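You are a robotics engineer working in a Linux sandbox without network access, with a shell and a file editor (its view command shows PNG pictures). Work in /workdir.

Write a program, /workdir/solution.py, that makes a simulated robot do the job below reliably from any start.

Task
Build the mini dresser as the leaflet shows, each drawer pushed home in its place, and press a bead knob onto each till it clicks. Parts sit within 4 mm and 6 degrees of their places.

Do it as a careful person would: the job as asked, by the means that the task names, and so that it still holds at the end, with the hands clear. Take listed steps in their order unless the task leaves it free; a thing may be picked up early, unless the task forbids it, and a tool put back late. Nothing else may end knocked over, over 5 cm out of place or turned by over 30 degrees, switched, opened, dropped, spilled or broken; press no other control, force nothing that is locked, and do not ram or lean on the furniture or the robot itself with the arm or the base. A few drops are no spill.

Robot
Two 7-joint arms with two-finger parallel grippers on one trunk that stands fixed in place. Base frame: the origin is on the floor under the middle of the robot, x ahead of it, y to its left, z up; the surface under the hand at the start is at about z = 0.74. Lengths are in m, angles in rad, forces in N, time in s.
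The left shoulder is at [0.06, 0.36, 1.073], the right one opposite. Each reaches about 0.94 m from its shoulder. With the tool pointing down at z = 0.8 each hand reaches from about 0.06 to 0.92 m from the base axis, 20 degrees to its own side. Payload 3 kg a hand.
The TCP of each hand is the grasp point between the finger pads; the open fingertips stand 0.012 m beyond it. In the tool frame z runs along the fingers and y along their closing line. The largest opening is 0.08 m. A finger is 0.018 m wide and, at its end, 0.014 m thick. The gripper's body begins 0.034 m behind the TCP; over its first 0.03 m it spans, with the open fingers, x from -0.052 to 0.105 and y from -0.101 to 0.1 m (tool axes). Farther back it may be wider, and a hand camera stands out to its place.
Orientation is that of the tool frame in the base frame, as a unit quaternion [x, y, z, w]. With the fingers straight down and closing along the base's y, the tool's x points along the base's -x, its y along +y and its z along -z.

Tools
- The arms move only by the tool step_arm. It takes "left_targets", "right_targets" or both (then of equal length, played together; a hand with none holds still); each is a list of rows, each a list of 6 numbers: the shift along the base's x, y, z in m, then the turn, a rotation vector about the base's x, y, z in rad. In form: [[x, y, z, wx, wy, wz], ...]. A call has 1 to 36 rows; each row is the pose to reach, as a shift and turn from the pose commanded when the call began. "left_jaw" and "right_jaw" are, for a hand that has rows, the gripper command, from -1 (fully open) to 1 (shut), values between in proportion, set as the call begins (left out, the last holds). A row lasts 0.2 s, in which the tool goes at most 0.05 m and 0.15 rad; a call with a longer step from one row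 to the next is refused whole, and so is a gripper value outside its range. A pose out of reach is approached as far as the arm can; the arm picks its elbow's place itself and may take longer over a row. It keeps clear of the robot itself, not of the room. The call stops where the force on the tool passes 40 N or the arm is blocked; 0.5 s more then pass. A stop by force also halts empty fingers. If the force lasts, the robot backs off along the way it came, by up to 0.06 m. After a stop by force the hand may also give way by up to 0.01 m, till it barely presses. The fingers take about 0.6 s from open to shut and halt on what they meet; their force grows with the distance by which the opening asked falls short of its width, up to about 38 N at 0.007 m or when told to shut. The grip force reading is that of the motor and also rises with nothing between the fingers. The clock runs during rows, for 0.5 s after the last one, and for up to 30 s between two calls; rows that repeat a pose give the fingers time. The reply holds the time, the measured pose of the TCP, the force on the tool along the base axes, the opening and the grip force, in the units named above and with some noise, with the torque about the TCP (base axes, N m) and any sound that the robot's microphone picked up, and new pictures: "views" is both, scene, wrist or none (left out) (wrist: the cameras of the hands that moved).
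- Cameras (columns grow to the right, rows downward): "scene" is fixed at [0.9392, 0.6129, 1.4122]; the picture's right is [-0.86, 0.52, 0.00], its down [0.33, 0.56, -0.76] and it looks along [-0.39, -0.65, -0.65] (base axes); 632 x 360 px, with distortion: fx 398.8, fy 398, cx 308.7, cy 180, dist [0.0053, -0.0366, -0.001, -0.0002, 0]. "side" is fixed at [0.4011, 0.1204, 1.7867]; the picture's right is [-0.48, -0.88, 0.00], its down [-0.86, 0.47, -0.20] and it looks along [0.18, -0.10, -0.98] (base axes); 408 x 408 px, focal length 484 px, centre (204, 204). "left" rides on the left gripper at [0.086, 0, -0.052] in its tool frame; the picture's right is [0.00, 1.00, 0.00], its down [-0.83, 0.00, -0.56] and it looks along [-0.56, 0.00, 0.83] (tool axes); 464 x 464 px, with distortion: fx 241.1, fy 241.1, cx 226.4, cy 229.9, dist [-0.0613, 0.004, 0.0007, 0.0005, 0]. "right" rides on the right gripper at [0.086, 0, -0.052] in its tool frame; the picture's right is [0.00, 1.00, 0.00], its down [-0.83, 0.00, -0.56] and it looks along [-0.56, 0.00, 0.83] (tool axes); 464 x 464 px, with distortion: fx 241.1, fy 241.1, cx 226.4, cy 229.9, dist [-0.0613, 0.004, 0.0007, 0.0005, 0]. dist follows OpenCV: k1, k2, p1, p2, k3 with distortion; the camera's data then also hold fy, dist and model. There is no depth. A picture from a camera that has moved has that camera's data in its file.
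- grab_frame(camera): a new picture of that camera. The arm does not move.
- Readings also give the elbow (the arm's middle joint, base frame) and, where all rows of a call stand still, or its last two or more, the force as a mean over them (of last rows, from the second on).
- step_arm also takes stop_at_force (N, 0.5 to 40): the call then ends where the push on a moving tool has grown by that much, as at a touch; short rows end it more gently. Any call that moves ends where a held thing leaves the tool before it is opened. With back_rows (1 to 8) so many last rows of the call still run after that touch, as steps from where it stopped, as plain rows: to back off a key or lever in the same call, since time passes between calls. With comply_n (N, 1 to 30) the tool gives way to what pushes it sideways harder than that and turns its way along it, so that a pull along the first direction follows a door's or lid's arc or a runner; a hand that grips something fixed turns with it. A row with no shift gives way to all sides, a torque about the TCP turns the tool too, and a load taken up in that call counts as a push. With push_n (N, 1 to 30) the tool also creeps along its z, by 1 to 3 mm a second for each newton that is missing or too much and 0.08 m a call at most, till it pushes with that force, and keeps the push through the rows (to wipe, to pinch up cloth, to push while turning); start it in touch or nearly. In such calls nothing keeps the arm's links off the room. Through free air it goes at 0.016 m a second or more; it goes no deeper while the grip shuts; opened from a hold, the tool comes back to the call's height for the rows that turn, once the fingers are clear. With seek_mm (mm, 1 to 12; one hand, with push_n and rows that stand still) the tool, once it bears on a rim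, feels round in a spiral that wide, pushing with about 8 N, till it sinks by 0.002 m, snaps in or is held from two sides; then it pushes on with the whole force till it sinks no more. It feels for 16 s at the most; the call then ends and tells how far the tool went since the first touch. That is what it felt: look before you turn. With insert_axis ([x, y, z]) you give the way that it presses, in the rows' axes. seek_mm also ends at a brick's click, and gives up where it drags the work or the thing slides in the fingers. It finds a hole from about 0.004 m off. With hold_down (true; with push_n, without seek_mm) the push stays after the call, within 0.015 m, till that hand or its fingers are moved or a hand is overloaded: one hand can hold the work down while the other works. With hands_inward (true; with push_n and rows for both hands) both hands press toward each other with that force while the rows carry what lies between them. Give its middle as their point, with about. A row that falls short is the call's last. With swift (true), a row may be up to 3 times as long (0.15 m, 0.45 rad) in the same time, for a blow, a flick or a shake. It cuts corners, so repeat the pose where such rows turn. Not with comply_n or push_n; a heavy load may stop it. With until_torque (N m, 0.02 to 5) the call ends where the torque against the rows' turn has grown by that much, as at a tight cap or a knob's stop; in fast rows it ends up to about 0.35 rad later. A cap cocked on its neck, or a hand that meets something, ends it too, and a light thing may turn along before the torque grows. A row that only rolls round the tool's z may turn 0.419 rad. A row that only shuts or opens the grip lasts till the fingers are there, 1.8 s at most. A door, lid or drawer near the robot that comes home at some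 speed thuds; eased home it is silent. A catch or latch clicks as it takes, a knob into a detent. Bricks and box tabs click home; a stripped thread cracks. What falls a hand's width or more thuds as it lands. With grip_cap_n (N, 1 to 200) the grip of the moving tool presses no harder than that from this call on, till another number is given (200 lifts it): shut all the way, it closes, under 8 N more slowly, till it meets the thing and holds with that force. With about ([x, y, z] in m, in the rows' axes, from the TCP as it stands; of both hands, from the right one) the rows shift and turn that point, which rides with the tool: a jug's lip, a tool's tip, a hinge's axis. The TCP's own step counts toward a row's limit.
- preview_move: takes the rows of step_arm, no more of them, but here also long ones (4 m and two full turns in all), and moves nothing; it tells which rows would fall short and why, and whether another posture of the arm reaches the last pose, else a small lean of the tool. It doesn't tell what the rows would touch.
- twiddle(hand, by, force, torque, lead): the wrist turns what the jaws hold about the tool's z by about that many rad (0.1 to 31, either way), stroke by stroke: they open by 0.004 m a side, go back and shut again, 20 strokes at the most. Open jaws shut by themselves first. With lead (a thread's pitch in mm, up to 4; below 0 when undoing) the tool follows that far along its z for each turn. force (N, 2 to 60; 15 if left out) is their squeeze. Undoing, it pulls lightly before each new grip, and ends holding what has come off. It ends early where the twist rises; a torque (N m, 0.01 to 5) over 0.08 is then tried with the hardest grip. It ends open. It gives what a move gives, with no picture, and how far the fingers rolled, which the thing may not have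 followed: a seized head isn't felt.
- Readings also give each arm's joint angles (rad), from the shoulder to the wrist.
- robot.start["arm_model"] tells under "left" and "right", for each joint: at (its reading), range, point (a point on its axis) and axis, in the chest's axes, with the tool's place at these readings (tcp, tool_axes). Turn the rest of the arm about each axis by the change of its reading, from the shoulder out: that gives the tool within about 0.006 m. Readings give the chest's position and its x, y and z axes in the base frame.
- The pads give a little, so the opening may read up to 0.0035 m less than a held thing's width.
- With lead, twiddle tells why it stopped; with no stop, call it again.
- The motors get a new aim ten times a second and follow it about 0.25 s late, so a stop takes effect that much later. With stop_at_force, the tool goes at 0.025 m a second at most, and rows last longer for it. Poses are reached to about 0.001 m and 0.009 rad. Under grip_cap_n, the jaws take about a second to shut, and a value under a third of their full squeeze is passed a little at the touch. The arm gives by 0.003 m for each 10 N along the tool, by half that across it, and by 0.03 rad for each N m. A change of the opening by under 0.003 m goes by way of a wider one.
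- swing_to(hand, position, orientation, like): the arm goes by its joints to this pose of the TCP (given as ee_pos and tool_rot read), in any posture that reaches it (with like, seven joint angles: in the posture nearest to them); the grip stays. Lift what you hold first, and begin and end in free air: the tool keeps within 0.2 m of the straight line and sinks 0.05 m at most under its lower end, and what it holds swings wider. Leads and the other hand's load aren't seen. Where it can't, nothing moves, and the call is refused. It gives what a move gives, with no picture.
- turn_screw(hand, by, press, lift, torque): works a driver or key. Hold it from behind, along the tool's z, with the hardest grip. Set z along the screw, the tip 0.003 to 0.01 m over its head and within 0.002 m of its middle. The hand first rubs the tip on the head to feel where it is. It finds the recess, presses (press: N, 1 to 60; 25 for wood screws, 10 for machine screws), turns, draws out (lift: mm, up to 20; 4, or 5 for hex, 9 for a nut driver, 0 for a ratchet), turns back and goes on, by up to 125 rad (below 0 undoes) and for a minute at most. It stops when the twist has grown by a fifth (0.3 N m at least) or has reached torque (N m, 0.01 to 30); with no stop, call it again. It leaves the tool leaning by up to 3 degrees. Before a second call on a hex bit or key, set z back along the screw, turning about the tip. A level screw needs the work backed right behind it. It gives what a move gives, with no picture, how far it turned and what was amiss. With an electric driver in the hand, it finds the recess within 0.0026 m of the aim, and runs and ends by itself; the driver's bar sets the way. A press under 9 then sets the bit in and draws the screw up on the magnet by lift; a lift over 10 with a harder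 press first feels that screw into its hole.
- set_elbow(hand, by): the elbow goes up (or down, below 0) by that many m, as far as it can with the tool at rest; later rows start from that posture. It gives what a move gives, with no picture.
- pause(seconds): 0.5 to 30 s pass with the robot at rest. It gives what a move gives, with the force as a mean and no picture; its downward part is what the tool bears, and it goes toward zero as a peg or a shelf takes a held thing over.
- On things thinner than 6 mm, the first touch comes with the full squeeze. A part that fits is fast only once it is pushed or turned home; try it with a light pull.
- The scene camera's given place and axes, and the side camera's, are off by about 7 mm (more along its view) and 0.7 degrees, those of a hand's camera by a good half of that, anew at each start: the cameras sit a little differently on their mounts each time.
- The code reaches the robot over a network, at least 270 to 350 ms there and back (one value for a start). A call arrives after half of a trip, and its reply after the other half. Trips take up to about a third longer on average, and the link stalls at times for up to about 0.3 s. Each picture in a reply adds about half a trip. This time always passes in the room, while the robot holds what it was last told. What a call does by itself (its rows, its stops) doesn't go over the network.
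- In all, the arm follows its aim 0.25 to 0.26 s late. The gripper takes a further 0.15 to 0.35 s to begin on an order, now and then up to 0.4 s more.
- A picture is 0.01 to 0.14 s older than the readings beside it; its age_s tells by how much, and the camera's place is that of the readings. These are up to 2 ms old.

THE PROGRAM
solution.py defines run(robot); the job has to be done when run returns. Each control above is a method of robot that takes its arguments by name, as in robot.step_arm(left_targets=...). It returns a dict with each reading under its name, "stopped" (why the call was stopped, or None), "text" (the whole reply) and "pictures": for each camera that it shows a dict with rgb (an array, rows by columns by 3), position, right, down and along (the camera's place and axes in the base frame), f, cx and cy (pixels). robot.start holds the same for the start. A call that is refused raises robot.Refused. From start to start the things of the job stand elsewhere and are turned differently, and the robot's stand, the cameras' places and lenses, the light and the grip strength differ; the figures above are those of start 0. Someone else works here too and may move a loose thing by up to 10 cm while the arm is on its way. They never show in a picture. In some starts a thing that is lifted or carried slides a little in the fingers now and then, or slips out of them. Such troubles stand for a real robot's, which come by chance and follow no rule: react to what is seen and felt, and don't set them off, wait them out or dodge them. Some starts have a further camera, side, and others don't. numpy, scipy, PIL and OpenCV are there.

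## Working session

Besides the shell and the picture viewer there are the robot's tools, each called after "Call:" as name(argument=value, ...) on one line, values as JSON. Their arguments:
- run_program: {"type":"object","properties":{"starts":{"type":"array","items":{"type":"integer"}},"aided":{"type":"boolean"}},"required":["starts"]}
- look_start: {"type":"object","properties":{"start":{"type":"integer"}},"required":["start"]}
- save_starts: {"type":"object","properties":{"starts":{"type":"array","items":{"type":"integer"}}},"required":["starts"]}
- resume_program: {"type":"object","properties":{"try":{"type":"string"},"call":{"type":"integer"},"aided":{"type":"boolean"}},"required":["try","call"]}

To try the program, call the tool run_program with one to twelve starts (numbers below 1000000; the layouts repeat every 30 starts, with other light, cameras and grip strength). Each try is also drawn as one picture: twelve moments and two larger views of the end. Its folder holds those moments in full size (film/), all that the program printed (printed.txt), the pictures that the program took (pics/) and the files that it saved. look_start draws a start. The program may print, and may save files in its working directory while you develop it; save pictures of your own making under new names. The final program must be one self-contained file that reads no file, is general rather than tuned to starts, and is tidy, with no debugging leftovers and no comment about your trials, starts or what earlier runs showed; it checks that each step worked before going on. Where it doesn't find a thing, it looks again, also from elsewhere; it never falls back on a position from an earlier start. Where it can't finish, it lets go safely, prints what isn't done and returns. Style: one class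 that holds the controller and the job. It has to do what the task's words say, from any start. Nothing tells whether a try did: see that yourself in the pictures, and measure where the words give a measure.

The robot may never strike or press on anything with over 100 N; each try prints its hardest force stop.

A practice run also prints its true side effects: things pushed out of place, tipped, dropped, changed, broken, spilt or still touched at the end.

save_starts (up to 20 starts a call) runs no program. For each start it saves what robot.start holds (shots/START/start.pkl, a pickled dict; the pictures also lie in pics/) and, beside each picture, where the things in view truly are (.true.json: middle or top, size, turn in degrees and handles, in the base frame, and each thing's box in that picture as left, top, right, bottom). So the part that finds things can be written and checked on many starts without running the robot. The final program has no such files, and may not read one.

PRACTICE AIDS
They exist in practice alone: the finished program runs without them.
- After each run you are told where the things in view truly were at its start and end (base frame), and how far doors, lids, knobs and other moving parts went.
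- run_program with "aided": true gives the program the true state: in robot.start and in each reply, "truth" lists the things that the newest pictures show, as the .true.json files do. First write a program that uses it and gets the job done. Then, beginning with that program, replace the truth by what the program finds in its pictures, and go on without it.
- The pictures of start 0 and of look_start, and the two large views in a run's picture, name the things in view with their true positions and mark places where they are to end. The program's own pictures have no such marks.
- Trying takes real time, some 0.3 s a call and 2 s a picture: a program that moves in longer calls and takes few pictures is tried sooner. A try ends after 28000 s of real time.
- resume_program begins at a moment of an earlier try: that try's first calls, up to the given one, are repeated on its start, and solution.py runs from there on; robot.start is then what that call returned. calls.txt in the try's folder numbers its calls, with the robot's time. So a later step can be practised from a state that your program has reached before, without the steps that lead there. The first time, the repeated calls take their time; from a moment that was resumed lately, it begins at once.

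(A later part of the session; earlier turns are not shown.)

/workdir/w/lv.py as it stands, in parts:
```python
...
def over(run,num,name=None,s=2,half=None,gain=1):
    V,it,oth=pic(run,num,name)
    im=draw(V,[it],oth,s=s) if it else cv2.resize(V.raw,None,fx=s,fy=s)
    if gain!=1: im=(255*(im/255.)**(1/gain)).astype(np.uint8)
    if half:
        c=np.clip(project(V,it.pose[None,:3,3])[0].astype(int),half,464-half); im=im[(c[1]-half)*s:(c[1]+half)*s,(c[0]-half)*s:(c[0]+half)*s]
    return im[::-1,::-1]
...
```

Call:
run_program(starts=[210,211,212,213,214,215,216,217,218,219,220,221])

```text
start 210: the program ran to its end; ended at 1167 s after 663 calls; force stops 0; side effects: none; picture: runs/020_start210/film.png
truly, at the start (base frame, m): side panel middle [0.71, 0.232, 0.805], turned 0.0 degrees; middle panel middle [0.71, 0.185, 0.805], turned 0.0 degrees; side panel middle [0.71, 0.138, 0.805], turned -180.0 degrees; wide panel middle [0.62, 0.185, 0.805], turned -90.0 degrees; card shelf middle [0.7, 0.33, 0.759], turned -90.0 degrees; card shelf middle [0.575, 0.33, 0.759], turned -90.0 degrees; dresser top middle [0.51, -0.033, 0.761], turned -176.0 degrees; card drawer middle [0.568, -0.25, 0.769], turned -90.0 degrees; card drawer middle [0.693, -0.16, 0.769], turned -90.0 degrees; card drawer middle [0.568, -0.16, 0.769], turned -90.0 degrees; card drawer middle [0.693, -0.25, 0.769], turned -90.0 degrees; bead knob middle [0.712, -0.34, 0.756], turned -90.0 degrees; bead knob middle [0.652, -0.34, 0.756], turned -90.0 degrees; bead knob middle [0.592, -0.34, 0.756], turned -90.0 degrees; bead knob middle [0.532, -0.34, 0.756], turned -90.0 degrees; mini dresser board middle [0.615, -0.005, 0.75], turned -90.0 degrees
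truly, at the end (base frame, m): side panel middle [0.681, 0.054, 0.809], turned 0.0 degrees; middle panel middle [0.681, -0.004, 0.809], turned 0.0 degrees; side panel middle [0.681, -0.062, 0.809], turned -180.0 degrees; wide panel middle [0.728, -0.004, 0.809], turned -90.0 degrees; card shelf middle [0.683, 0.026, 0.812], turned -90.0 degrees; card shelf middle [0.684, -0.034, 0.813], turned -89.0 degrees; dresser top middle [0.687, -0.004, 0.872], turned -90.0 degrees; card drawer middle [0.679, 0.026, 0.787], turned -90.0 degrees; card drawer middle [0.679, -0.036, 0.787], turned -90.0 degrees; card drawer middle [0.68, 0.026, 0.836], turned -91.0 degrees; card drawer middle [0.681, -0.034, 0.836], turned -90.0 degrees; bead knob middle [0.634, -0.034, 0.836], turned -90.0 degrees; bead knob middle [0.632, 0.026, 0.787], turned -90.0 degrees; bead knob middle [0.633, 0.027, 0.836], turned -91.0 degrees; bead knob middle [0.632, -0.036, 0.787], turned -90.0 degrees; mini dresser board middle [0.615, -0.005, 0.75], turned -90.0 degrees
The dresser is built.

start 211: the program ran to its end; ended at 1116 s after 643 calls; force stops 0; side effects: none; picture: runs/020_start211/film.png
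truly, at the start (base frame, m): side panel middle [0.61, 0.282, 0.805], turned 0.0 degrees; middle panel middle [0.61, 0.235, 0.805], turned 0.0 degrees; side panel middle [0.61, 0.188, 0.805], turned -180.0 degrees; wide panel middle [0.52, 0.235, 0.805], turned -90.0 degrees; card shelf middle [0.6, 0.38, 0.759], turned -90.0 degrees; card shelf middle [0.475, 0.38, 0.759], turned -90.0 degrees; dresser top middle [0.409, 0.188, 0.761], turned -91.0 degrees; card drawer middle [0.468, -0.2, 0.769], turned -90.0 degrees; card drawer middle [0.593, -0.11, 0.769], turned -90.0 degrees; card drawer middle [0.468, -0.11, 0.769], turned -90.0 degrees; card drawer middle [0.593, -0.2, 0.769], turned -90.0 degrees; bead knob middle [0.612, -0.29, 0.756], turned -90.0 degrees; bead knob middle [0.552, -0.29, 0.756], turned -90.0 degrees; bead knob middle [0.492, -0.29, 0.756], turned -90.0 degrees; bead knob middle [0.432, -0.29, 0.756], turned -90.0 degrees; mini dresser board middle [0.515, 0.045, 0.75], turned -90.0 degrees
truly, at the end (base frame, m): side panel middle [0.581, 0.104, 0.809], turned 0.0 degrees; middle panel middle [0.581, 0.045, 0.809], turned 0.0 degrees; side panel middle [0.581, -0.013, 0.809], turned -180.0 degrees; wide panel middle [0.628, 0.045, 0.809], turned -90.0 degrees; card shelf middle [0.583, 0.076, 0.813], turned -90.0 degrees; card shelf middle [0.584, 0.015, 0.812], turned 90.0 degrees; dresser top middle [0.587, 0.046, 0.872], turned -90.0 degrees; card drawer middle [0.579, 0.076, 0.787], turned -90.0 degrees; card drawer middle [0.579, 0.016, 0.787], turned -89.0 degrees; card drawer middle [0.58, 0.076, 0.836], turned -90.0 degrees; card drawer middle [0.581, 0.015, 0.836], turned -90.0 degrees; bead knob middle [0.534, 0.015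, 0.836], turned -90.0 degrees; bead knob middle [0.533, 0.076, 0.836], turned -90.0 degrees; bead knob middle [0.532, 0.015, 0.787], turned -89.0 degrees; bead knob middle [0.532, 0.076, 0.787], turned -90.0 degrees; mini dresser board middle [0.515, 0.045, 0.75], turned -90.0 degrees
The dresser is built.

start 212: the program ran to its end; ended at 1158 s after 657 calls; force stops 0; side effects: none; picture: runs/020_start212/film.png
truly, at the start (base frame, m): side panel middle [0.56, 0.282, 0.805], turned 0.0 degrees; middle panel middle [0.56, 0.235, 0.805], turned 0.0 degrees; side panel middle [0.56, 0.188, 0.805], turned -180.0 degrees; wide panel middle [0.47, 0.235, 0.805], turned -90.0 degrees; card shelf middle [0.55, 0.38, 0.759], turned -90.0 degrees; card shelf middle [0.425, 0.38, 0.759], turned -90.0 degrees; dresser top middle [0.338, 0.125, 0.761], turned 87.0 degrees; card drawer middle [0.418, -0.2, 0.769], turned -90.0 degrees; card drawer middle [0.543, -0.11, 0.769], turned -90.0 degrees; card drawer middle [0.418, -0.11, 0.769], turned -90.0 degrees; card drawer middle [0.543, -0.2, 0.769], turned -90.0 degrees; bead knob middle [0.562, -0.29, 0.756], turned -90.0 degrees; bead knob middle [0.502, -0.29, 0.756], turned -90.0 degrees; bead knob middle [0.442, -0.29, 0.756], turned -90.0 degrees; bead knob middle [0.382, -0.29, 0.756], turned -90.0 degrees; grooved plinth middle [0.535, 0.045, 0.757], turned -90.0 degrees
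truly, at the end (base frame, m): side panel middle [0.531, 0.103, 0.809], turned 0.0 degrees; middle panel middle [0.531, 0.045, 0.809], turned 0.0 degrees; side panel middle [0.531, -0.013, 0.809], turned -180.0 degrees; wide panel middle [0.578, 0.045, 0.809], turned -90.0 degrees; card shelf middle [0.533, 0.076, 0.812], turned -90.0 degrees; card shelf middle [0.533, 0.015, 0.812], turned 90.0 degrees; dresser top middle [0.537, 0.045, 0.872], turned -90.0 degrees; card drawer middle [0.529, 0.075, 0.787], turned -90.0 degrees; card drawer middle [0.529, 0.015, 0.787], turned -90.0 degrees; card drawer middle [0.53, 0.076, 0.836], turned -90.0 degrees; card drawer middle [0.53, 0.015, 0.836], turned -90.0 degrees; bead knob middle [0.482, 0.015, 0.787], turned -90.0 degrees; bead knob middle [0.483, 0.014, 0.836], turned -90.0 degrees; bead knob middle [0.483, 0.076, 0.836], turned -90.0 degrees; bead knob middle [0.482, 0.075, 0.787], turned -90.0 degrees; grooved plinth middle [0.536, 0.045, 0.757], turned -90.0 degrees
The dresser is built.

start 213: the program ran to its end; ended at 1162 s after 683 calls; force stops 0; side effects: none; picture: runs/020_start213/film.png
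truly, at the start (base frame, m): side panel middle [0.76, 0.282, 0.805], turned 0.0 degrees; middle panel middle [0.76, 0.235, 0.805], turned 0.0 degrees; side panel middle [0.76, 0.188, 0.805], turned -180.0 degrees; wide panel middle [0.67, 0.235, 0.805], turned -90.0 degrees; card shelf middle [0.75, 0.38, 0.759], turned -90.0 degrees; card shelf middle [0.625, 0.38, 0.759], turned -90.0 degrees; dresser top middle [0.572, 0.071, 0.761], turned -27.0 degrees; card drawer middle [0.618, -0.2, 0.769], turned -90.0 degrees; card drawer middle [0.743, -0.11, 0.769], turned -90.0 degrees; card drawer middle [0.618, -0.11, 0.769], turned -90.0 degrees; card drawer middle [0.743, -0.2, 0.769], turned -90.0 degrees; bead knob middle [0.762, -0.29, 0.756], turned -90.0 degrees; bead knob middle [0.702, -0.29, 0.756], turned -90.0 degrees; bead knob middle [0.642, -0.29, 0.756], turned -90.0 degrees; bead knob middle [0.582, -0.29, 0.756], turned -90.0 degrees; mini dresser board middle [0.665, 0.045, 0.75], turned -90.0 degrees
truly, at the end (base frame, m): side panel middle [0.731, 0.103, 0.809], turned 0.0 degrees; middle panel middle [0.731, 0.045, 0.809], turned 0.0 degrees; side panel middle [0.731, -0.013, 0.809], turned -180.0 degrees; wide panel middle [0.778, 0.045, 0.809], turned -90.0 degrees; card shelf middle [0.733, 0.076, 0.812], turned -90.0 degrees; card shelf middle [0.734, 0.014, 0.812], turned -90.0 degrees; dresser top middle [0.737, 0.045, 0.872], turned -90.0 degrees; card drawer middle [0.729, 0.076, 0.787], turned -90.0 degrees; card drawer middle [0.729, 0.015, 0.787], turned -90.0 degrees; card drawer middle [0.73, 0.075, 0.836], turned -90.0 degrees; card drawer middle [0.73, 0.014, 0.836], turned -90.0 degrees; bead knob middle [0.682, 0.015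, 0.787], turned -90.0 degrees; bead knob middle [0.682, 0.075, 0.787], turned -90.0 degrees; bead knob middle [0.683, 0.014, 0.836], turned -90.0 degrees; bead knob middle [0.683, 0.075, 0.836], turned -90.0 degrees; mini dresser board middle [0.665, 0.045, 0.75], turned -90.0 degrees
The dresser is built.

start 214: the program ran to its end; ended at 1332 s after 813 calls; force stops 0; side effects: none; picture: runs/020_start214/film.png
truly, at the start (base frame, m): side panel middle [0.61, 0.332, 0.805], turned 0.0 degrees; middle panel middle [0.61, 0.285, 0.805], turned 0.0 degrees; side panel middle [0.61, 0.238, 0.805], turned -180.0 degrees; wide panel middle [0.52, 0.285, 0.805], turned -90.0 degrees; card shelf middle [0.6, 0.43, 0.759], turned -90.0 degrees; card shelf middle [0.475, 0.43, 0.759], turned -90.0 degrees; dresser top middle [0.415, 0.075, 0.761], turned -162.0 degrees; card drawer middle [0.468, -0.15, 0.769], turned -90.0 degrees; card drawer middle [0.593, -0.06, 0.769], turned -90.0 degrees; card drawer middle [0.468, -0.06, 0.769], turned -90.0 degrees; card drawer middle [0.593, -0.15, 0.769], turned -90.0 degrees; bead knob middle [0.612, -0.24, 0.756], turned -90.0 degrees; bead knob middle [0.552, -0.24, 0.756], turned -90.0 degrees; bead knob middle [0.492, -0.24, 0.756], turned -90.0 degrees; bead knob middle [0.432, -0.24, 0.756], turned -90.0 degrees; mini dresser board middle [0.515, 0.095, 0.75], turned -90.0 degrees
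truly, at the end (base frame, m): side panel middle [0.581, 0.153, 0.809], turned 0.0 degrees; middle panel middle [0.581, 0.095, 0.809], turned 0.0 degrees; side panel middle [0.581, 0.037, 0.809], turned -180.0 degrees; wide panel middle [0.628, 0.095, 0.809], turned -90.0 degrees; card shelf middle [0.584, 0.126, 0.812], turned -90.0 degrees; card shelf middle [0.584, 0.065, 0.812], turned 90.0 degrees; dresser top middle [0.587, 0.095, 0.872], turned -90.0 degrees; card drawer middle [0.579, 0.125, 0.787], turned -90.0 degrees; card drawer middle [0.579, 0.065, 0.787], turned -90.0 degrees; card drawer middle [0.58, 0.125, 0.836], turned -90.0 degrees; card drawer middle [0.58, 0.064, 0.836], turned -91.0 degrees; bead knob middle [0.533, 0.125, 0.836], turned -90.0 degrees; bead knob middle [0.533, 0.125, 0.787], turned -90.0 degrees; bead knob middle [0.534, 0.064, 0.836], turned -91.0 degrees; bead knob middle [0.533, 0.065, 0.787], turned -90.0 degrees; mini dresser board middle [0.515, 0.095, 0.75], turned -90.0 degrees
top: the top slipped out of the fingers
teal drawer: the teal drawer slipped out of the fingers
blue knob: the blue knob is not seen in its place
The dresser is built.

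start 215: the program ran to its end; ended at 1211 s after 689 calls; force stops 0; side effects: none; picture: runs/020_start215/film.png
truly, at the start (base frame, m): side panel middle [0.56, 0.332, 0.805], turned 0.0 degrees; middle panel middle [0.56, 0.285, 0.805], turned 0.0 degrees; side panel middle [0.56, 0.238, 0.805], turned -180.0 degrees; wide panel middle [0.47, 0.285, 0.805], turned -90.0 degrees; card shelf middle [0.55, 0.43, 0.759], turned -90.0 degrees; card shelf middle [0.425, 0.43, 0.759], turned -90.0 degrees; dresser top middle [0.385, 0.259, 0.761], turned 87.0 degrees; card drawer middle [0.418, -0.15, 0.769], turned -90.0 degrees; card drawer middle [0.543, -0.06, 0.769], turned -90.0 degrees; card drawer middle [0.418, -0.06, 0.769], turned -90.0 degrees; card drawer middle [0.543, -0.15, 0.769], turned -90.0 degrees; bead knob middle [0.562, -0.24, 0.756], turned -90.0 degrees; bead knob middle [0.502, -0.24, 0.756], turned -90.0 degrees; bead knob middle [0.382, -0.24, 0.756], turned -90.0 degrees; mini dresser leaflet middle [0.743, 0.102, 0.873], turned -91.0 degrees; mini dresser board middle [0.465, 0.095, 0.75], turned -90.0 degrees
truly, at the end (base frame, m): side panel middle [0.531, 0.153, 0.809], turned 0.0 degrees; middle panel middle [0.531, 0.096, 0.809], turned 0.0 degrees; side panel middle [0.531, 0.037, 0.809], turned 180.0 degrees; wide panel middle [0.578, 0.095, 0.809], turned -90.0 degrees; card shelf middle [0.533, 0.126, 0.812], turned -90.0 degrees; card shelf middle [0.534, 0.066, 0.813], turned 90.0 degrees; dresser top middle [0.537, 0.096, 0.872], turned -90.0 degrees; card drawer middle [0.529, 0.125, 0.787], turned -90.0 degrees; card drawer middle [0.529, 0.065, 0.787], turned -90.0 degrees; card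 drawer middle [0.53, 0.126, 0.836], turned -91.0 degrees; card drawer middle [0.531, 0.066, 0.836], turned -90.0 degrees; bead knob middle [0.484, 0.066, 0.836], turned -90.0 degrees; bead knob middle [0.482, 0.125, 0.787], turned -90.0 degrees; bead knob middle [0.483, 0.126, 0.836], turned -91.0 degrees; bead knob middle [0.482, 0.065, 0.787], turned -90.0 degrees; mini dresser board middle [0.465, 0.095, 0.75], turned -90.0 degrees
top: the top slipped out of the fingers
teal drawer: the teal drawer slipped out of the fingers
The dresser is built.

start 216: the program ran to its end; ended at 1137 s after 633 calls; force stops 0; side effects: none; picture: runs/020_start216/film.png
truly, at the start (base frame, m): side panel middle [0.66, 0.332, 0.805], turned 0.0 degrees; middle panel middle [0.66, 0.285, 0.805], turned 0.0 degrees; side panel middle [0.66, 0.238, 0.805], turned -180.0 degrees; wide panel middle [0.57, 0.285, 0.805], turned -90.0 degrees; card shelf middle [0.65, 0.43, 0.759], turned -90.0 degrees; card shelf middle [0.525, 0.43, 0.759], turned -90.0 degrees; dresser top middle [0.424, 0.262, 0.761], turned 91.0 degrees; card drawer middle [0.518, -0.15, 0.769], turned -90.0 degrees; card drawer middle [0.643, -0.06, 0.769], turned -90.0 degrees; card drawer middle [0.518, -0.06, 0.769], turned -90.0 degrees; card drawer middle [0.643, -0.15, 0.769], turned -90.0 degrees; bead knob middle [0.662, -0.24, 0.756], turned -90.0 degrees; bead knob middle [0.602, -0.24, 0.756], turned -90.0 degrees; bead knob middle [0.542, -0.24, 0.756], turned -90.0 degrees; bead knob middle [0.482, -0.24, 0.756], turned -90.0 degrees; mini dresser board middle [0.565, 0.095, 0.75], turned -90.0 degrees
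truly, at the end (base frame, m): side panel middle [0.631, 0.154, 0.809], turned 0.0 degrees; middle panel middle [0.631, 0.096, 0.809], turned 0.0 degrees; side panel middle [0.631, 0.038, 0.809], turned 180.0 degrees; wide panel middle [0.678, 0.096, 0.809], turned -90.0 degrees; card shelf middle [0.633, 0.127, 0.812], turned -89.0 degrees; card shelf middle [0.634, 0.066, 0.812], turned -90.0 degrees; dresser top middle [0.637, 0.096, 0.872], turned -90.0 degrees; card drawer middle [0.629, 0.126, 0.787], turned -90.0 degrees; card drawer middle [0.629, 0.065, 0.787], turned -90.0 degrees; card drawer middle [0.63, 0.126, 0.836], turned -91.0 degrees; card drawer middle [0.631, 0.067, 0.836], turned -90.0 degrees; bead knob middle [0.583, 0.127, 0.836], turned -91.0 degrees; bead knob middle [0.583, 0.065, 0.787], turned -90.0 degrees; bead knob middle [0.584, 0.067, 0.836], turned -90.0 degrees; bead knob middle [0.583, 0.126, 0.787], turned -90.0 degrees; mini dresser board middle [0.565, 0.095, 0.75], turned -90.0 degrees
The dresser is built.

start 217: the program ran to its end; ended at 1192 s after 664 calls; force stops 0; side effects: none; picture: runs/020_start217/film.png
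truly, at the start (base frame, m): side panel middle [0.56, 0.332, 0.805], turned 0.0 degrees; middle panel middle [0.56, 0.285, 0.805], turned 0.0 degrees; side panel middle [0.56, 0.238, 0.805], turned -180.0 degrees; wide panel middle [0.47, 0.285, 0.805], turned -90.0 degrees; card shelf middle [0.55, 0.43, 0.759], turned -90.0 degrees; card shelf middle [0.425, 0.43, 0.759], turned -90.0 degrees; dresser top middle [0.372, 0.295, 0.761], turned 75.0 degrees; card drawer middle [0.418, -0.15, 0.769], turned -90.0 degrees; card drawer middle [0.543, -0.06, 0.769], turned -90.0 degrees; card drawer middle [0.418, -0.06, 0.769], turned -90.0 degrees; card drawer middle [0.543, -0.15, 0.769], turned -90.0 degrees; bead knob middle [0.561, -0.24, 0.756], turned -90.0 degrees; bead knob middle [0.501, -0.24, 0.756], turned -90.0 degrees; bead knob middle [0.441, -0.24, 0.756], turned -90.0 degrees; bead knob middle [0.381, -0.24, 0.756], turned -90.0 degrees; mini dresser leaflet middle [0.739, 0.159, 0.873], turned -89.0 degrees
truly, at the end (base frame, m): side panel middle [0.531, 0.153, 0.809], turned 0.0 degrees; middle panel middle [0.531, 0.095, 0.809], turned 0.0 degrees; side panel middle [0.531, 0.037, 0.809], turned -180.0 degrees; wide panel middle [0.578, 0.095, 0.809], turned -90.0 degrees; card shelf middle [0.534, 0.126, 0.812], turned -91.0 degrees; card shelf middle [0.534, 0.064, 0.812], turned 90.0 degrees; dresser top middle [0.537, 0.095, 0.872], turned -90.0 degrees; card drawer middle [0.529, 0.125, 0.787], turned -90.0 degrees; card drawer middle [0.529, 0.064, 0.787], turned -90.0 degrees; card drawer middle [0.53, 0.126, 0.836], turned -91.0 degrees; card drawer middle [0.531, 0.064, 0.836], turned -90.0 degrees; bead knob middle [0.484,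 0.064, 0.836], turned -90.0 degrees; bead knob middle [0.482, 0.064, 0.787], turned -90.0 degrees; bead knob middle [0.483, 0.127, 0.836], turned -91.0 degrees; bead knob middle [0.482, 0.126, 0.787], turned -90.0 degrees; mini dresser board middle [0.465, 0.095, 0.75], turned -90.0 degrees
teal drawer: the teal drawer slipped out of the fingers
The dresser is built.

start 218: the program ran to its end; ended at 1117 s after 655 calls; force stops 0; side effects: none; picture: runs/020_start218/film.png
truly, at the start (base frame, m): side panel middle [0.76, 0.332, 0.805], turned 0.0 degrees; middle panel middle [0.76, 0.285, 0.805], turned 0.0 degrees; side panel middle [0.76, 0.238, 0.805], turned -180.0 degrees; wide panel middle [0.67, 0.285, 0.805], turned -90.0 degrees; card shelf middle [0.75, 0.43, 0.759], turned -90.0 degrees; card shelf middle [0.625, 0.43, 0.759], turned -90.0 degrees; dresser top middle [0.584, 0.188, 0.761], turned -87.0 degrees; card drawer middle [0.618, -0.15, 0.769], turned -90.0 degrees; card drawer middle [0.743, -0.06, 0.769], turned -90.0 degrees; card drawer middle [0.618, -0.06, 0.769], turned -90.0 degrees; card drawer middle [0.743, -0.15, 0.769], turned -90.0 degrees; bead knob middle [0.761, -0.24, 0.756], turned -90.0 degrees; bead knob middle [0.701, -0.24, 0.756], turned -90.0 degrees; bead knob middle [0.641, -0.24, 0.756], turned -90.0 degrees; bead knob middle [0.581, -0.24, 0.756], turned -90.0 degrees; grooved plinth middle [0.735, 0.095, 0.757], turned -90.0 degrees
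truly, at the end (base frame, m): side panel middle [0.731, 0.153, 0.809], turned 0.0 degrees; middle panel middle [0.731, 0.095, 0.809], turned 0.0 degrees; side panel middle [0.731, 0.038, 0.809], turned 180.0 degrees; wide panel middle [0.778, 0.095, 0.809], turned -90.0 degrees; card shelf middle [0.733, 0.126, 0.813], turned -90.0 degrees; card shelf middle [0.733, 0.065, 0.813], turned -90.0 degrees; dresser top middle [0.737, 0.096, 0.872], turned -90.0 degrees; card drawer middle [0.729, 0.125, 0.787], turned -90.0 degrees; card drawer middle [0.729, 0.065, 0.787], turned -90.0 degrees; card drawer middle [0.73, 0.126, 0.836], turned -90.0 degrees; card drawer middle [0.73, 0.065, 0.836], turned -90.0 degrees; bead knob middle [0.683, 0.065, 0.836], turned -90.0 degrees; bead knob middle [0.682, 0.064, 0.787], turned -90.0 degrees; bead knob middle [0.683, 0.127, 0.836], turned -90.0 degrees; bead knob middle [0.682, 0.125, 0.787], turned -90.0 degrees; mini dresser board middle [0.665, 0.095, 0.75], turned -90.0 degrees
The dresser is built.

start 219: the program ran to its end; ended at 330 s after 174 calls; force stops 0; side effects: none; picture: runs/020_start219/film.png
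truly, at the start (base frame, m): side panel middle [0.61, 0.232, 0.805], turned 0.0 degrees; middle panel middle [0.61, 0.185, 0.805], turned 0.0 degrees; side panel middle [0.61, 0.138, 0.805], turned -180.0 degrees; wide panel middle [0.52, 0.185, 0.805], turned -90.0 degrees; card shelf middle [0.6, 0.33, 0.759], turned -90.0 degrees; card shelf middle [0.475, 0.33, 0.759], turned -90.0 degrees; dresser top middle [0.434, 0.053, 0.761], turned -96.0 degrees; card drawer middle [0.468, -0.25, 0.769], turned -90.0 degrees; card drawer middle [0.593, -0.16, 0.769], turned -90.0 degrees; card drawer middle [0.468, -0.16, 0.769], turned -90.0 degrees; card drawer middle [0.593, -0.25, 0.769], turned -90.0 degrees; bead knob middle [0.612, -0.34, 0.756], turned -90.0 degrees; bead knob middle [0.552, -0.34, 0.756], turned -90.0 degrees; bead knob middle [0.492, -0.34, 0.756], turned -90.0 degrees; bead knob middle [0.432, -0.34, 0.756], turned -90.0 degrees; mini dresser leaflet middle [0.809, 0.063, 0.873], turned -86.0 degrees
truly, at the end (base frame, m): side panel middle [0.58, 0.053, 0.809], turned 0.0 degrees; middle panel middle [0.579, -0.005, 0.809], turned 0.0 degrees; side panel middle [0.579, -0.063, 0.809], turned -180.0 degrees; wide panel middle [0.627, -0.005, 0.809], turned -90.0 degrees; card shelf middle [0.6, 0.33, 0.759], turned -90.0 degrees; card shelf middle [0.446, 0.3, 0.758], turned -31.0 degrees; dresser top middle [0.434, 0.053, 0.761], turned -96.0 degrees; card drawer middle [0.468, -0.25, 0.769], turned -90.0 degrees; card drawer middle [0.593, -0.16, 0.769], turned -90.0 degrees; card drawer middle [0.468, -0.16, 0.769], turned -90.0 degrees; card drawer middle [0.593, -0.25, 0.769], turned -90.0 degrees; bead knob middle [0.612, -0.34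, 0.756], turned -90.0 degrees; bead knob middle [0.552, -0.34, 0.756], turned -90.0 degrees; bead knob middle [0.492, -0.34, 0.756], turned -90.0 degrees; bead knob middle [0.432, -0.34, 0.756], turned -90.0 degrees; mini dresser board middle [0.515, -0.005, 0.75], turned -90.0 degrees
right shelf: the right shelf slipped out of the fingers
right shelf: the fingers did not close on the right shelf
right shelf: the fingers did not close on the right shelf
right shelf: the fingers did not close on the right shelf
right shelf: the fingers did not close on the right shelf
right shelf: the fingers did not close on the right shelf
Not done: right shelf, left shelf, top, pink drawer, teal drawer, orange drawer, blue drawer, pink knob, teal knob, orange knob, blue knob

start 220: the program ran to its end; ended at 1244 s after 741 calls; force stops 1, the hardest at 40 N; side effects: none; picture: runs/020_start220/film.png
truly, at the start (base frame, m): side panel middle [0.61, 0.332, 0.805], turned 0.0 degrees; middle panel middle [0.61, 0.285, 0.805], turned 0.0 degrees; side panel middle [0.61, 0.238, 0.805], turned -180.0 degrees; wide panel middle [0.52, 0.285, 0.805], turned -90.0 degrees; card shelf middle [0.6, 0.43, 0.759], turned -90.0 degrees; card shelf middle [0.475, 0.43, 0.759], turned -90.0 degrees; dresser top middle [0.425, 0.092, 0.761], turned -20.0 degrees; card drawer middle [0.468, -0.15, 0.769], turned -90.0 degrees; card drawer middle [0.593, -0.06, 0.769], turned -90.0 degrees; card drawer middle [0.468, -0.06, 0.769], turned -90.0 degrees; card drawer middle [0.593, -0.15, 0.769], turned -90.0 degrees; bead knob middle [0.611, -0.24, 0.756], turned -90.0 degrees; bead knob middle [0.551, -0.24, 0.756], turned -90.0 degrees; bead knob middle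 [0.491, -0.24, 0.756], turned -90.0 degrees; bead knob middle [0.431, -0.24, 0.756], turned -90.0 degrees; grooved plinth middle [0.585, 0.095, 0.757], turned -90.0 degrees
truly, at the end (base frame, m): side panel middle [0.581, 0.153, 0.809], turned 0.0 degrees; middle panel middle [0.581, 0.095, 0.809], turned 0.0 degrees; side panel middle [0.581, 0.037, 0.809], turned 180.0 degrees; wide panel middle [0.628, 0.095, 0.809], turned -90.0 degrees; card shelf middle [0.584, 0.125, 0.812], turned -90.0 degrees; card shelf middle [0.584, 0.065, 0.812], turned 90.0 degrees; dresser top middle [0.587, 0.095, 0.872], turned -90.0 degrees; card drawer middle [0.579, 0.124, 0.787], turned -90.0 degrees; card drawer middle [0.579, 0.064, 0.787], turned -90.0 degrees; card drawer middle [0.581, 0.125, 0.836], turned -90.0 degrees; card drawer middle [0.581, 0.064, 0.836], turned -90.0 degrees; bead knob middle [0.534, 0.064, 0.836], turned -90.0 degrees; bead knob middle [0.534, 0.125, 0.836], turned -90.0 degrees; bead knob middle [0.533, 0.064, 0.787], turned -90.0 degrees; bead knob middle [0.532, 0.125, 0.787], turned -90.0 degrees; mini dresser board middle [0.515, 0.095, 0.75], turned -90.0 degrees
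orange knob: the left arm was stopped
The dresser is built.

start 221: the program ran to its end; ended at 1152 s after 675 calls; force stops 0; side effects: none; picture: runs/020_start221/film.png
truly, at the start (base frame, m): side panel middle [0.76, 0.332, 0.805], turned 0.0 degrees; middle panel middle [0.76, 0.285, 0.805], turned 0.0 degrees; side panel middle [0.76, 0.238, 0.805], turned -180.0 degrees; wide panel middle [0.67, 0.285, 0.805], turned -90.0 degrees; card shelf middle [0.75, 0.43, 0.759], turned -90.0 degrees; card shelf middle [0.625, 0.43, 0.759], turned -90.0 degrees; dresser top middle [0.545, 0.229, 0.761], turned 78.0 degrees; card drawer middle [0.618, -0.15, 0.769], turned -90.0 degrees; card drawer middle [0.743, -0.06, 0.769], turned -90.0 degrees; card drawer middle [0.618, -0.06, 0.769], turned -90.0 degrees; card drawer middle [0.743, -0.15, 0.769], turned -90.0 degrees; bead knob middle [0.762, -0.24, 0.756], turned -90.0 degrees; bead knob middle [0.702, -0.24, 0.756], turned -90.0 degrees; bead knob middle [0.642, -0.24, 0.756], turned -90.0 degrees; bead knob middle [0.582, -0.24, 0.756], turned -90.0 degrees; mini dresser board middle [0.665, 0.095, 0.75], turned -90.0 degrees
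truly, at the end (base frame, m): side panel middle [0.731, 0.154, 0.809], turned 0.0 degrees; middle panel middle [0.731, 0.096, 0.809], turned 0.0 degrees; side panel middle [0.731, 0.038, 0.809], turned -180.0 degrees; wide panel middle [0.778, 0.095, 0.809], turned -90.0 degrees; card shelf middle [0.733, 0.126, 0.812], turned -89.0 degrees; card shelf middle [0.733, 0.065, 0.812], turned -90.0 degrees; dresser top middle [0.736, 0.095, 0.872], turned -90.0 degrees; card drawer middle [0.729, 0.125, 0.787], turned -90.0 degrees; card drawer middle [0.729, 0.065, 0.787], turned -90.0 degrees; card drawer middle [0.73, 0.126, 0.836], turned -90.0 degrees; card drawer middle [0.73, 0.066, 0.836], turned -90.0 degrees; bead knob middle [0.682, 0.065, 0.787], turned -90.0 degrees; bead knob middle [0.683, 0.126, 0.836], turned -90.0 degrees; bead knob middle [0.683, 0.066, 0.836], turned -90.0 degrees; bead knob middle [0.682, 0.125, 0.787], turned -90.0 degrees; mini dresser board middle [0.665, 0.095, 0.75], turned -90.0 degrees
The dresser is built.
```

```bash
cd /workdir/w; python lv.py 020_start219 'right shelf' -f -a | cut -c1-200 | head -70; for s in 214 215 217; do echo == $s; python lv.py 020_start$s 'teal drawer' -a | cut -c1-230 | grep -B9 -A3 setback; done
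```

```text
#116 step right shelf 0
  #118 246s l r30 [-66.1 298.9 132.7 -155.8 -10.8 -0.1] F [-0.8 0.3 -0.4] w77.2  
  #119 249s l r12 [-71.6 336.2 61.3 -179.9 -14.1 0.0] F [0.1 -0.3 0.1] w77.2  
   fit right shelf 0.88 v[35] at [-109.8 335.0 -6.0 -0.3 -0.3 179.9] 
  #122 251s l r1 [-73.8 334.5 42.5 -179.9 -13.7 0.2] F [-0.5 0.2 0.4] w77.2  
  #123 254s l r9 [-71.1 334.1 4.3 -179.9 -13.7 0.2] F [-0.1 0.1 0.1] w77.2  
  #124 256s l r6 [-73.0 335.9 -2.5 -180.4 -13.7 0.4] F [0.1 0.0 0.1] w77.2  
  #125 257s l r1 [-72.5 335.0 -2.5 -179.9 -14.1 0.0] F [-0.5 0.2 -0.3] w77.2  
  #126 259s l r2 [-72.5 335.0 -2.5 -179.9 -14.1 0.0] F [-0.2 0.3 -0.2] w53.6  
  #127 260s l r2 [-72.7 334.6 11.8 -179.9 -14.1 0.0] F [0.8 -0.4 -1.3] w53.6  
  #128 265s l r35 [-135.3 335.8 54.1 -96.9 -1.2 -0.0] F [-0.2 0.6 0.6] w0.1 stopped in row 20 (left hand): the held thing left the tool q [0.13, 0.13, -0.05, 2.74, 0.03, 0.3, -1.64]
   setback right shelf the right shelf slipped out of the fingers
#129 step right shelf 1
  #130 272s l r20 [-170.5 300.7 212.3 -0.5 -10.0 -0.1] F [0.0 -0.4 -0.9] w79.4  
   spot right shelf 0.75 v[36] at [-137.7 305.8 -8.8 5.6 7.8 -121.6] 
  #133 279s l r25 [-117.7 336.9 64.3 -121.4 -6.4 -4.0] F [-0.5 -0.1 -0.1] w79.4  
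   fit right shelf 0.88 v[37] at [-138.4 305.2 -7.9 5.8 8.9 -121.6] 
  #136 281s l r1 [-118.3 336.4 46.4 -121.2 -6.7 -3.3] F [-0.5 0.2 0.4] w79.4  
  #137 284s l r9 [-119.1 336.3 7.1 -121.3 -6.7 -3.3] F [-0.4 0.4 3.1] w79.3  
  #138 286s l r5 [-118.7 336.3 7.1 -121.3 -6.8 -3.2] F [-0.5 0.5 0.2] w79.4 stopped in row 3 (left hand): TOUCH 
  #139 287s l r2 [-119.5 336.0 7.1 -121.2 -6.7 -3.3] F [-0.2 0.2 0.3] w79.4  
  #140 288s l r3 [-120.0 335.8 65.9 -121.3 -6.8 -3.2] F [0.7 0.7 0.8] w79.4  
   setback right shelf the fingers did not close on the right shelf
#140 step right shelf 2
   fit right shelf 0.89 v[38] at [-138.0 305.3 -7.7 5.7 9.4 -121.4] 
  #144 291s l r1 [-119.5 337.2 45.8 -120.7 -7.0 -2.8] F [0.2 0.2 1.4] w79.4  
  #145 293s l r9 [-118.3 335.7 7.4 -120.8 -6.9 -2.9] F [0.5 -0.3 0.4] w79.4  
  #146 295s l r6 [-118.1 335.6 7.4 -120.8 -6.9 -2.9] F [-0.3 0.1 0.2] w79.4 stopped in row 3 (left hand): TOUCH 
  #147 296s l r2 [-118.1 335.6 7.4 -120.8 -7.0 -2.8] F [-0.2 -0.8 0.0] w79.4  
  #148 298s l r3 [-117.4 335.5 65.4 -120.8 -7.0 -2.8] F [0.1 -0.1 -0.7] w79.4  
   setback right shelf the fingers did not close on the right shelf
#148 step right shelf 3
   fit right shelf 0.93 v[39] at [-138.2 305.4 -7.7 5.6 9.6 -121.4] 
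  #152 300s l r1 [-118.0 336.6 46.0 -121.3 -7.0 -2.8] F [-0.3 -0.6 0.7] w79.4  
  #153 303s l r9 [-118.6 335.9 7.1 -121.3 -7.0 -2.8] F [-0.3 0.4 0.1] w79.4 stopped in row 9 (left hand): TOUCH 
  #154 305s l r5 [-118.7 336.5 7.4 -121.1 -7.0 -3.0] F [-0.6 1.5 -0.8] w79.4 stopped in row 3 (left hand): TOUCH 
  #155 306s l r2 [-118.7 336.3 7.4 -121.1 -7.0 -3.0] F [0.4 -1.4 -0.4] w79.4  
  #156 307s l r3 [-118.4 336.1 67.5 -121.1 -7.0 -3.0] F [-0.3 -0.6 0.5] w79.4  
   setback right shelf the fingers did not close on the right shelf
#156 step right shelf 4
   fit right shelf 0.94 v[40] at [-137.9 305.5 -7.5 5.6 9.7 -121.3] 
  #160 310s l r1 [-118.7 336.8 47.7 -120.5 -7.6 -2.9] F [0.4 0.6 -0.1] w79.4  
  #161 313s l r9 [-117.3 336.3 7.2 -121.1 -7.2 -2.7] F [-0.4 0.5 1.6] w79.4  
  #162 314s l r5 [-117.4 336.3 7.3 -121.1 -7.2 -2.7] F [-1.1 -0.2 0.3] w79.4 stopped in row 2 (left hand): TOUCH 
  #163 315s l r2 [-117.4 336.2 7.3 -121.1 -7.2 -2.7] F [0.0 0.7 0.7] w79.4  
  #164 316s l r3 [-118.8 336.7 67.6 -121.1 -7.3 -2.7] F [0.1 0.1 0.3] w79.4  
   setback right shelf the fingers did not close on the right shelf
#164 step right shelf 5
   fit right shelf 0.92 v[41] at [-137.9 305.4 -7.5 5.5 9.7 -121.4] 
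  #168 319s l r1 [-118.9 335.2 47.4 -120.7 -7.1 -3.1] F [0.2 1.2 -0.1] w79.4  
  #169 322s l r9 [-117.8 337.2 7.1 -120.8 -7.2 -3.0] F [-0.3 -0.4 0.4] w79.4  
  #170 323s l r5 [-118.1 337.0 7.2 -120.7 -7.2 -3.1] F [0.2 -0.5 0.1] w79.4 stopped in row 3 (left hand): TOUCH 
  #171 325s l r2 [-118.0 337.0 7.2 -120.8 -7.2 -3.0] F [0.0 -0.2 0.9] w79.4  
  #172 326s l r3 [-118.0 336.8 67.5 -120.7 -7.2 -3.1] F [0.5 0.3 0.0] w79.4  
   setback right shelf the fingers did not close on the right shelf
  #173 328s l r5 [-61.6 280.4 188.9 -120.8 -7.4 -2.8] F [0.1 0.9 0.1] w79.4  
  #174 329s r r3 [-60.3 -277.2 190.6 69.8 10.8 26.8] F [-0.5 0.2 -0.3] w80.0  
== 214
  #318 607s l r10 [-56.7 290.7 129.1 -152.3 36.6 17.1] F [0.1 -0.3 -0.6] w14.2  
  #320 612s r r19 [-26.7 -155.0 84.7 90.2 0.0 -9.9] F [-0.1 0.5 0.5] w26.6  
  #323 614s r r1 [-27.3 -153.8 64.5 90.2 -0.6 -10.1] F [-0.5 -0.1 -0.2] w26.6  
  #324 616s r r9 [-27.1 -153.6 24.4 90.3 -0.6 -10.1] F [0.2 0.3 -0.2] w26.6  
  #325 618s r r4 [-26.8 -154.9 21.0 90.7 -0.8 -10.0] F [0.4 0.3 0.6] w26.6  
  #326 619s r r2 [-28.9 -153.5 19.7 90.7 -0.8 -10.0] F [-0.4 0.5 0.2] w26.6  
  #327 621s r r2 [-28.9 -153.5 19.8 90.2 -0.9 -10.0] F [-0.3 -0.1 -0.1] w5.0  
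  #328 622s r r2 [-28.4 -153.4 33.3 90.2 -0.9 -10.0] F [0.7 -0.4 0.0] w5.0  
  #330 627s r r17 [-196.6 1.9 42.3 90.0 -0.3 -9.9] F [-0.5 -0.6 0.3] w0.1 heard: thud | stopped in row 17 (right hand): the held thing left the tool 
   setback teal drawer the teal drawer slipped out of the fingers
#331 step teal drawer 1
  #332 634s r r21 [-192.3 2.9 196.6 -0.0 -10.2 0.0] F [-0.2 0.1 0.0] w79.3  
   spot teal drawer 0.81 v[68] at [-162.7 -9.0 1.0 0.0 0.0 0.4] 
== 215
#297 step teal drawer 0
  #298 574s l r10 [-39.1 290.2 130.1 -152.0 36.7 17.7] F [-0.5 0.2 0.2] w13.6  
  #300 580s r r20 [-25.7 -155.5 84.9 90.1 0.0 -14.1] F [0.4 0.1 -0.4] w25.5  
  #303 582s r r1 [-26.6 -155.4 66.9 90.9 -0.8 -14.3] F [0.0 -0.2 0.2] w25.5  
  #304 585s r r9 [-26.1 -154.8 26.4 90.9 -0.8 -14.3] F [0.1 -0.8 0.4] w25.5  
  #305 587s r r6 [-26.0 -154.9 20.1 90.9 -0.8 -14.3] F [1.0 -0.1 -0.1] w25.5  
  #306 589s r r2 [-25.9 -155.0 20.5 90.9 -1.3 -14.1] F [-0.1 -1.0 1.2] w5.3  
  #307 590s r r2 [-25.9 -155.3 34.0 90.9 -1.4 -14.1] F [-0.2 -0.8 0.1] w5.3  
  #309 594s r r17 [-153.3 -155.9 98.2 90.8 -0.1 -14.1] F [-1.5 1.5 0.4] w0.2 stopped in row 9 (right hand): the held thing left the tool q [0.39, 0.16, 0.39, 2.47, -0.34, 0.74, -0.52]
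   setback teal drawer the teal drawer slipped out of the fingers
#310 step teal drawer 1
  #311 601s r r22 [-147.0 -155.5 250.7 0.3 -9.9 0.2] F [0.5 0.4 -0.3] w80.0  
   spot teal drawer 0.69 v[61] at [6.2 -154.6 2.5 0.0 0.0 0.8] 
== 217
  #274 560s l r11 [-40.1 289.7 130.3 -152.1 36.6 17.4] F [0.0 0.1 -0.7] w14.4  
  #276 565s r r20 [-27.9 -153.0 85.1 90.1 0.1 -13.9] F [1.1 0.2 0.5] w26.1  
  #279 567s r r1 [-29.3 -153.7 65.7 90.4 -1.0 -14.1] F [-0.5 0.7 0.4] w26.1  
  #280 570s r r9 [-27.5 -154.7 26.2 90.4 -1.0 -14.1] F [0.0 0.6 -0.2] w26.1  
  #281 572s r r5 [-27.9 -153.8 19.7 90.4 -1.0 -14.1] F [0.4 -0.1 0.7] w26.1  
  #282 573s r r1 [-28.4 -154.2 20.6 90.9 -0.8 -13.9] F [-0.6 -0.8 -0.3] w26.1  
  #283 575s r r2 [-28.4 -154.3 20.5 90.7 -0.8 -14.1] F [0.0 -0.6 0.8] w5.5  
  #284 576s r r2 [-28.3 -154.3 34.3 90.9 -0.9 -14.0] F [0.2 0.6 0.6] w5.5  
  #286 582s r r17 [-196.3 0.3 44.2 90.3 0.0 -14.3] F [0.8 0.2 0.5] w0.0 stopped in row 17 (right hand): the held thing left the tool q [0.65, 0.52, 0.4, 2.09, -0.45, 0.83, -0.21]
   setback teal drawer the teal drawer slipped out of the fingers
#287 step teal drawer 1
  #288 589s r r22 [-191.6 0.9 198.9 0.0 -9.9 0.1] F [-0.5 -0.1 0.3] w80.1  
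   spot teal drawer 0.87 v[60] at [-160.5 -43.5 2.3 0.0 0.0 0.2] 
```

```bash
cd /workdir/w && python lv.py 020_start220 'orange knob' -a | cut -c1-420 | grep -B22 -A22 setback
```

```text
#552 step orange knob 0
  #553 971s l r12 [-60.0 289.8 130.6 -152.0 36.4 17.4] F [-0.4 0.0 -0.4] w20.9  
  #555 973s r r5 [-61.6 -334.3 68.1 -2.0 -10.0 0.4] F [-0.8 0.3 -0.8] w39.9  
   hole orange knob 0.93 -0.58
  #558 975s r r2 [-32.0 -333.6 43.5 0.5 -10.2 -0.0] F [0.7 1.0 -0.1] w39.9  
  #559 978s r r9 [-33.3 -334.1 2.1 0.4 -10.1 -0.0] F [0.7 0.1 0.2] w39.9  
  #560 980s r r5 [-32.0 -334.4 -3.4 0.4 -10.1 -0.0] F [0.4 0.1 0.6] w39.9  
  #561 981s r r1 [-33.5 -333.6 -3.4 1.0 -9.9 -0.5] F [0.6 -0.3 -0.6] w39.9  
  #562 983s r r2 [-33.3 -333.7 -3.4 1.0 -9.9 -0.5] F [0.0 0.5 -0.6] w16.1  
  #563 984s r r2 [-33.4 -334.9 10.6 1.0 -9.9 -0.5] F [0.9 -1.0 0.2] w16.1  
  #565 989s r r18 [-158.3 1.5 19.9 0.3 -9.8 -0.1] F [-0.7 0.1 -0.1] w16.1  
  #566 991s r r6 [-159.2 1.3 1.5 0.3 -9.8 -0.1] F [0.3 -0.2 0.5] w16.1  
  #567 993s r r6 [-159.0 1.2 -3.1 -0.1 -9.9 -0.1] F [0.9 0.0 0.0] w16.1 stopped in row 6 (right hand): TOUCH 
  #568 995s r r2 [-159.0 1.2 -3.1 -0.1 -9.9 -0.1] F [0.8 -0.4 -0.9] w40.1  
  #569 996s r r4 [-160.6 0.5 47.7 -0.1 -9.8 -0.1] F [0.1 0.1 0.1] w40.1  
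  #570 1000s r r12 [-66.1 -301.1 190.0 0.1 -0.2 0.1] F [-0.6 -0.4 0.3] w40.1  
  #572 1003s l r11 [-169.9 -1.6 63.8 -180.1 39.8 0.1] F [-0.4 -0.7 -0.3] w39.8  
  #575 1005s l r1 [-170.0 0.6 44.7 -182.1 40.1 -1.7] F [-0.9 -1.3 0.0] w39.8  
  #576 1008s l r9 [-169.1 0.8 4.5 -181.9 39.8 -1.1] F [0.0 0.2 0.9] w39.8  
  #577 1010s l r5 [-169.5 1.7 -1.2 -182.0 39.8 -1.2] F [-1.0 0.7 -0.1] w39.8  
  #578 1011s l r1 [-168.5 1.6 -2.4 -182.0 40.4 -1.3] F [0.5 -0.2 0.5] w39.8 stopped in row 1 (left hand): the force on the tool passed its limit at 40 N (the readings are from after the stop) q [0.31, 0.44, 0.35, 2.51, -2.23, 0.65, -0.41]
   setback orange knob the left arm was stopped
#578 step orange knob 1
  #579 1015s l r16 [-57.9 291.2 130.0 -152.0 36.5 17.4] F [0.0 -1.2 -0.6] w39.8  
  #581 1019s r r12 [-188.7 1.5 66.6 -1.3 -10.3 0.4] F [-0.5 -0.8 -0.7] w40.1  
   hole orange knob 0.97 -0.58
  #584 1021s r r2 [-158.5 1.7 41.7 0.2 -10.4 0.0] F [-0.7 0.0 -0.7] w40.1  
  #585 1024s r r9 [-158.7 -0.2 1.1 0.2 -10.4 -0.1] F [0.2 0.2 0.4] w40.1  
  #586 1026s r r4 [-158.3 2.1 -2.9 -0.3 -9.9 0.4] F [-0.1 0.5 0.6] w40.1  
  #587 1027s r r1 [-158.8 1.2 -3.1 0.2 -9.8 -0.2] F [-0.9 -0.7 -0.2] w40.1  
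  #588 1029s r r2 [-158.9 1.1 -3.1 0.2 -9.8 -0.2] F [-0.6 1.0 0.5] w16.3  
  #589 1030s r r2 [-158.1 1.6 11.8 0.2 -9.8 -0.2] F [-0.8 -0.5 -1.3] w16.3  
  #591 1031s r r1 [-158.4 1.1 19.6 -0.2 -10.2 0.0] F [0.5 -0.6 -0.2] w16.3  
  #592 1033s r r6 [-158.8 -0.6 2.2 -0.2 -10.2 0.0] F [0.4 -0.1 -0.2] w16.3  
  #593 1036s r r6 [-160.0 1.4 -3.4 -0.2 -10.2 0.0] F [-0.3 0.8 -0.1] w16.3 stopped in row 6 (right hand): TOUCH 
  #594 1037s r r2 [-160.0 1.4 -3.4 -0.2 -10.2 0.0] F [0.0 0.5 -0.1] w40.2  
  #595 1039s r r4 [-158.8 -0.2 46.1 -0.1 -10.1 0.0] F [-0.7 0.5 -0.4] w40.2  
  #596 1042s r r12 [-64.7 -299.5 190.6 0.1 -0.0 -0.0] F [-0.4 1.0 0.5] w40.2  
  #598 1046s l r11 [-169.4 -0.3 63.1 -180.0 40.2 0.0] F [-0.4 1.0 0.2] w39.8  
  #601 1048s l r1 [-170.7 -0.2 42.6 -179.3 39.8 0.3] F [0.3 -0.3 -0.3] w39.8  
  #602 1050s l r9 [-169.9 1.6 4.1 -179.3 39.7 0.3] F [-0.4 -0.8 -0.2] w39.8  
  #603 1052s l r5 [-171.3 0.7 -2.1 -179.2 40.2 0.6] F [-0.8 -0.4 -0.4] w39.8  
  #604 1054s l r2 [-169.6 0.6 -2.2 -179.2 40.2 0.6] F [-1.2 -0.4 -0.5] w39.8  
  #605 1055s l r2 [-169.6 0.6 -2.2 -179.2 40.2 0.6] F [0.0 0.1 0.2] w16.0  
```

```bash
cd /workdir/w && python -c "
from lv import *
a=[over('020_start219',n,'right shelf',s=2) for n in (36,38)]
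cv2.imwrite('o.png',np.hstack(a)[...,::-1])
"; python lv.py 020_start214 'blue knob' -a -f | cut -c1-200 | grep -B14 -A14 setback
```

```text
  #784 1292s l r7 [-73.4 -30.2 79.3 -180.6 40.7 -0.3] F [-0.9 0.0 0.2] w15.8  
   creep [7.6 -0.5 0.1] [-0.9 0.0 0.2]
  #785 1293s l r2 [-72.3 -30.3 79.4 -180.4 40.6 -0.1] F [-1.4 -0.7 0.1] w15.8 heard: snap 
   creep [6.5 -0.4 0.0] [-1.4 -0.7 0.1]
   creep [13.0 -0.4 0.0] [-1.4 -0.7 0.1]
   peg blue knob [-9.6 0.6 0.7 0.1 0.3 0.1] [0.0 0.8] [-1.4 -0.7 0.1] True
  #786 1294s l r1 [-72.4 -31.6 80.4 -180.3 41.0 0.1] F [0.0 0.0 -1.4] w15.8  
  #787 1295s l r1 [-72.3 -31.3 78.9 -180.5 40.5 -0.3] F [-0.8 -0.5 0.3] w15.8  
  #788 1296s l r2 [-72.4 -31.3 78.4 -180.5 40.5 -0.3] F [0.4 0.4 0.1] w20.9  
  #789 1298s l r3 [-102.0 -30.9 78.6 -180.5 40.6 -0.3] F [0.4 -0.2 -0.6] w20.9  
  #790 1299s l r2 [-151.1 -30.2 67.4 -180.5 40.1 -0.3] F [0.7 0.2 1.5] w20.9  
   fit plinth 0.59 v[98] seat [0.0 0.0 0.0 0.0 0.0 0.0] 
   fit blue knob 0.08 v[98] seat [-0.2 -0.1 0.0 0.0 -0.0 -0.1] 
   fit blue knob 0.22 v[98] seat [-3.9 -0.4 0.1 -0.0 0.0 0.0] 
   setback blue knob the blue knob is not seen in its place
#791 step blue knob 1
   fit plinth 0.58 v[99] seat [0.0 0.0 0.0 0.0 0.0 0.0] 
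   fit blue knob 0.50 v[99] seat [-8.0 -0.3 0.1 -0.0 0.1 -0.1] 
  #793 1302s l r2 [-93.8 -31.2 78.0 -180.1 40.0 -0.1] F [0.1 -0.4 -0.7] w21.8  
  #794 1305s l r8 [-73.9 -30.1 78.2 -180.1 40.0 -0.1] F [-0.5 0.3 -0.2] w21.8  
  #795 1307s l r5 [-68.2 -30.6 78.9 -180.1 40.0 -0.1] F [1.0 0.2 0.2] w21.8  
  #796 1308s l r1 [-69.6 -30.2 78.9 -180.1 40.0 -0.1] F [-0.3 0.1 0.0] w21.8  
  #797 1309s l r2 [-69.0 -30.1 78.6 -180.1 40.0 -0.1] F [-0.2 0.8 0.2] w16.0  
   creep [8.0 -0.0 -0.1] [-0.2 0.8 0.2]
  #798 1310s l r2 [-68.2 -30.5 78.9 -180.1 40.0 -0.1] F [-0.3 -1.2 0.9] w16.0  
   creep [7.2 0.4 -0.4] [-0.3 -1.2 0.9]
  #799 1312s l r2 [-67.5 -30.1 78.7 -180.1 40.0 -0.1] F [0.7 -1.0 -0.4] w16.0  
   creep [6.5 -0.0 -0.2] [0.7 -1.0 -0.4]
  #800 1313s l r2 [-66.8 -29.4 78.8 -180.1 40.0 -0.1] F [-0.6 -0.1 -0.4] w16.0  
```

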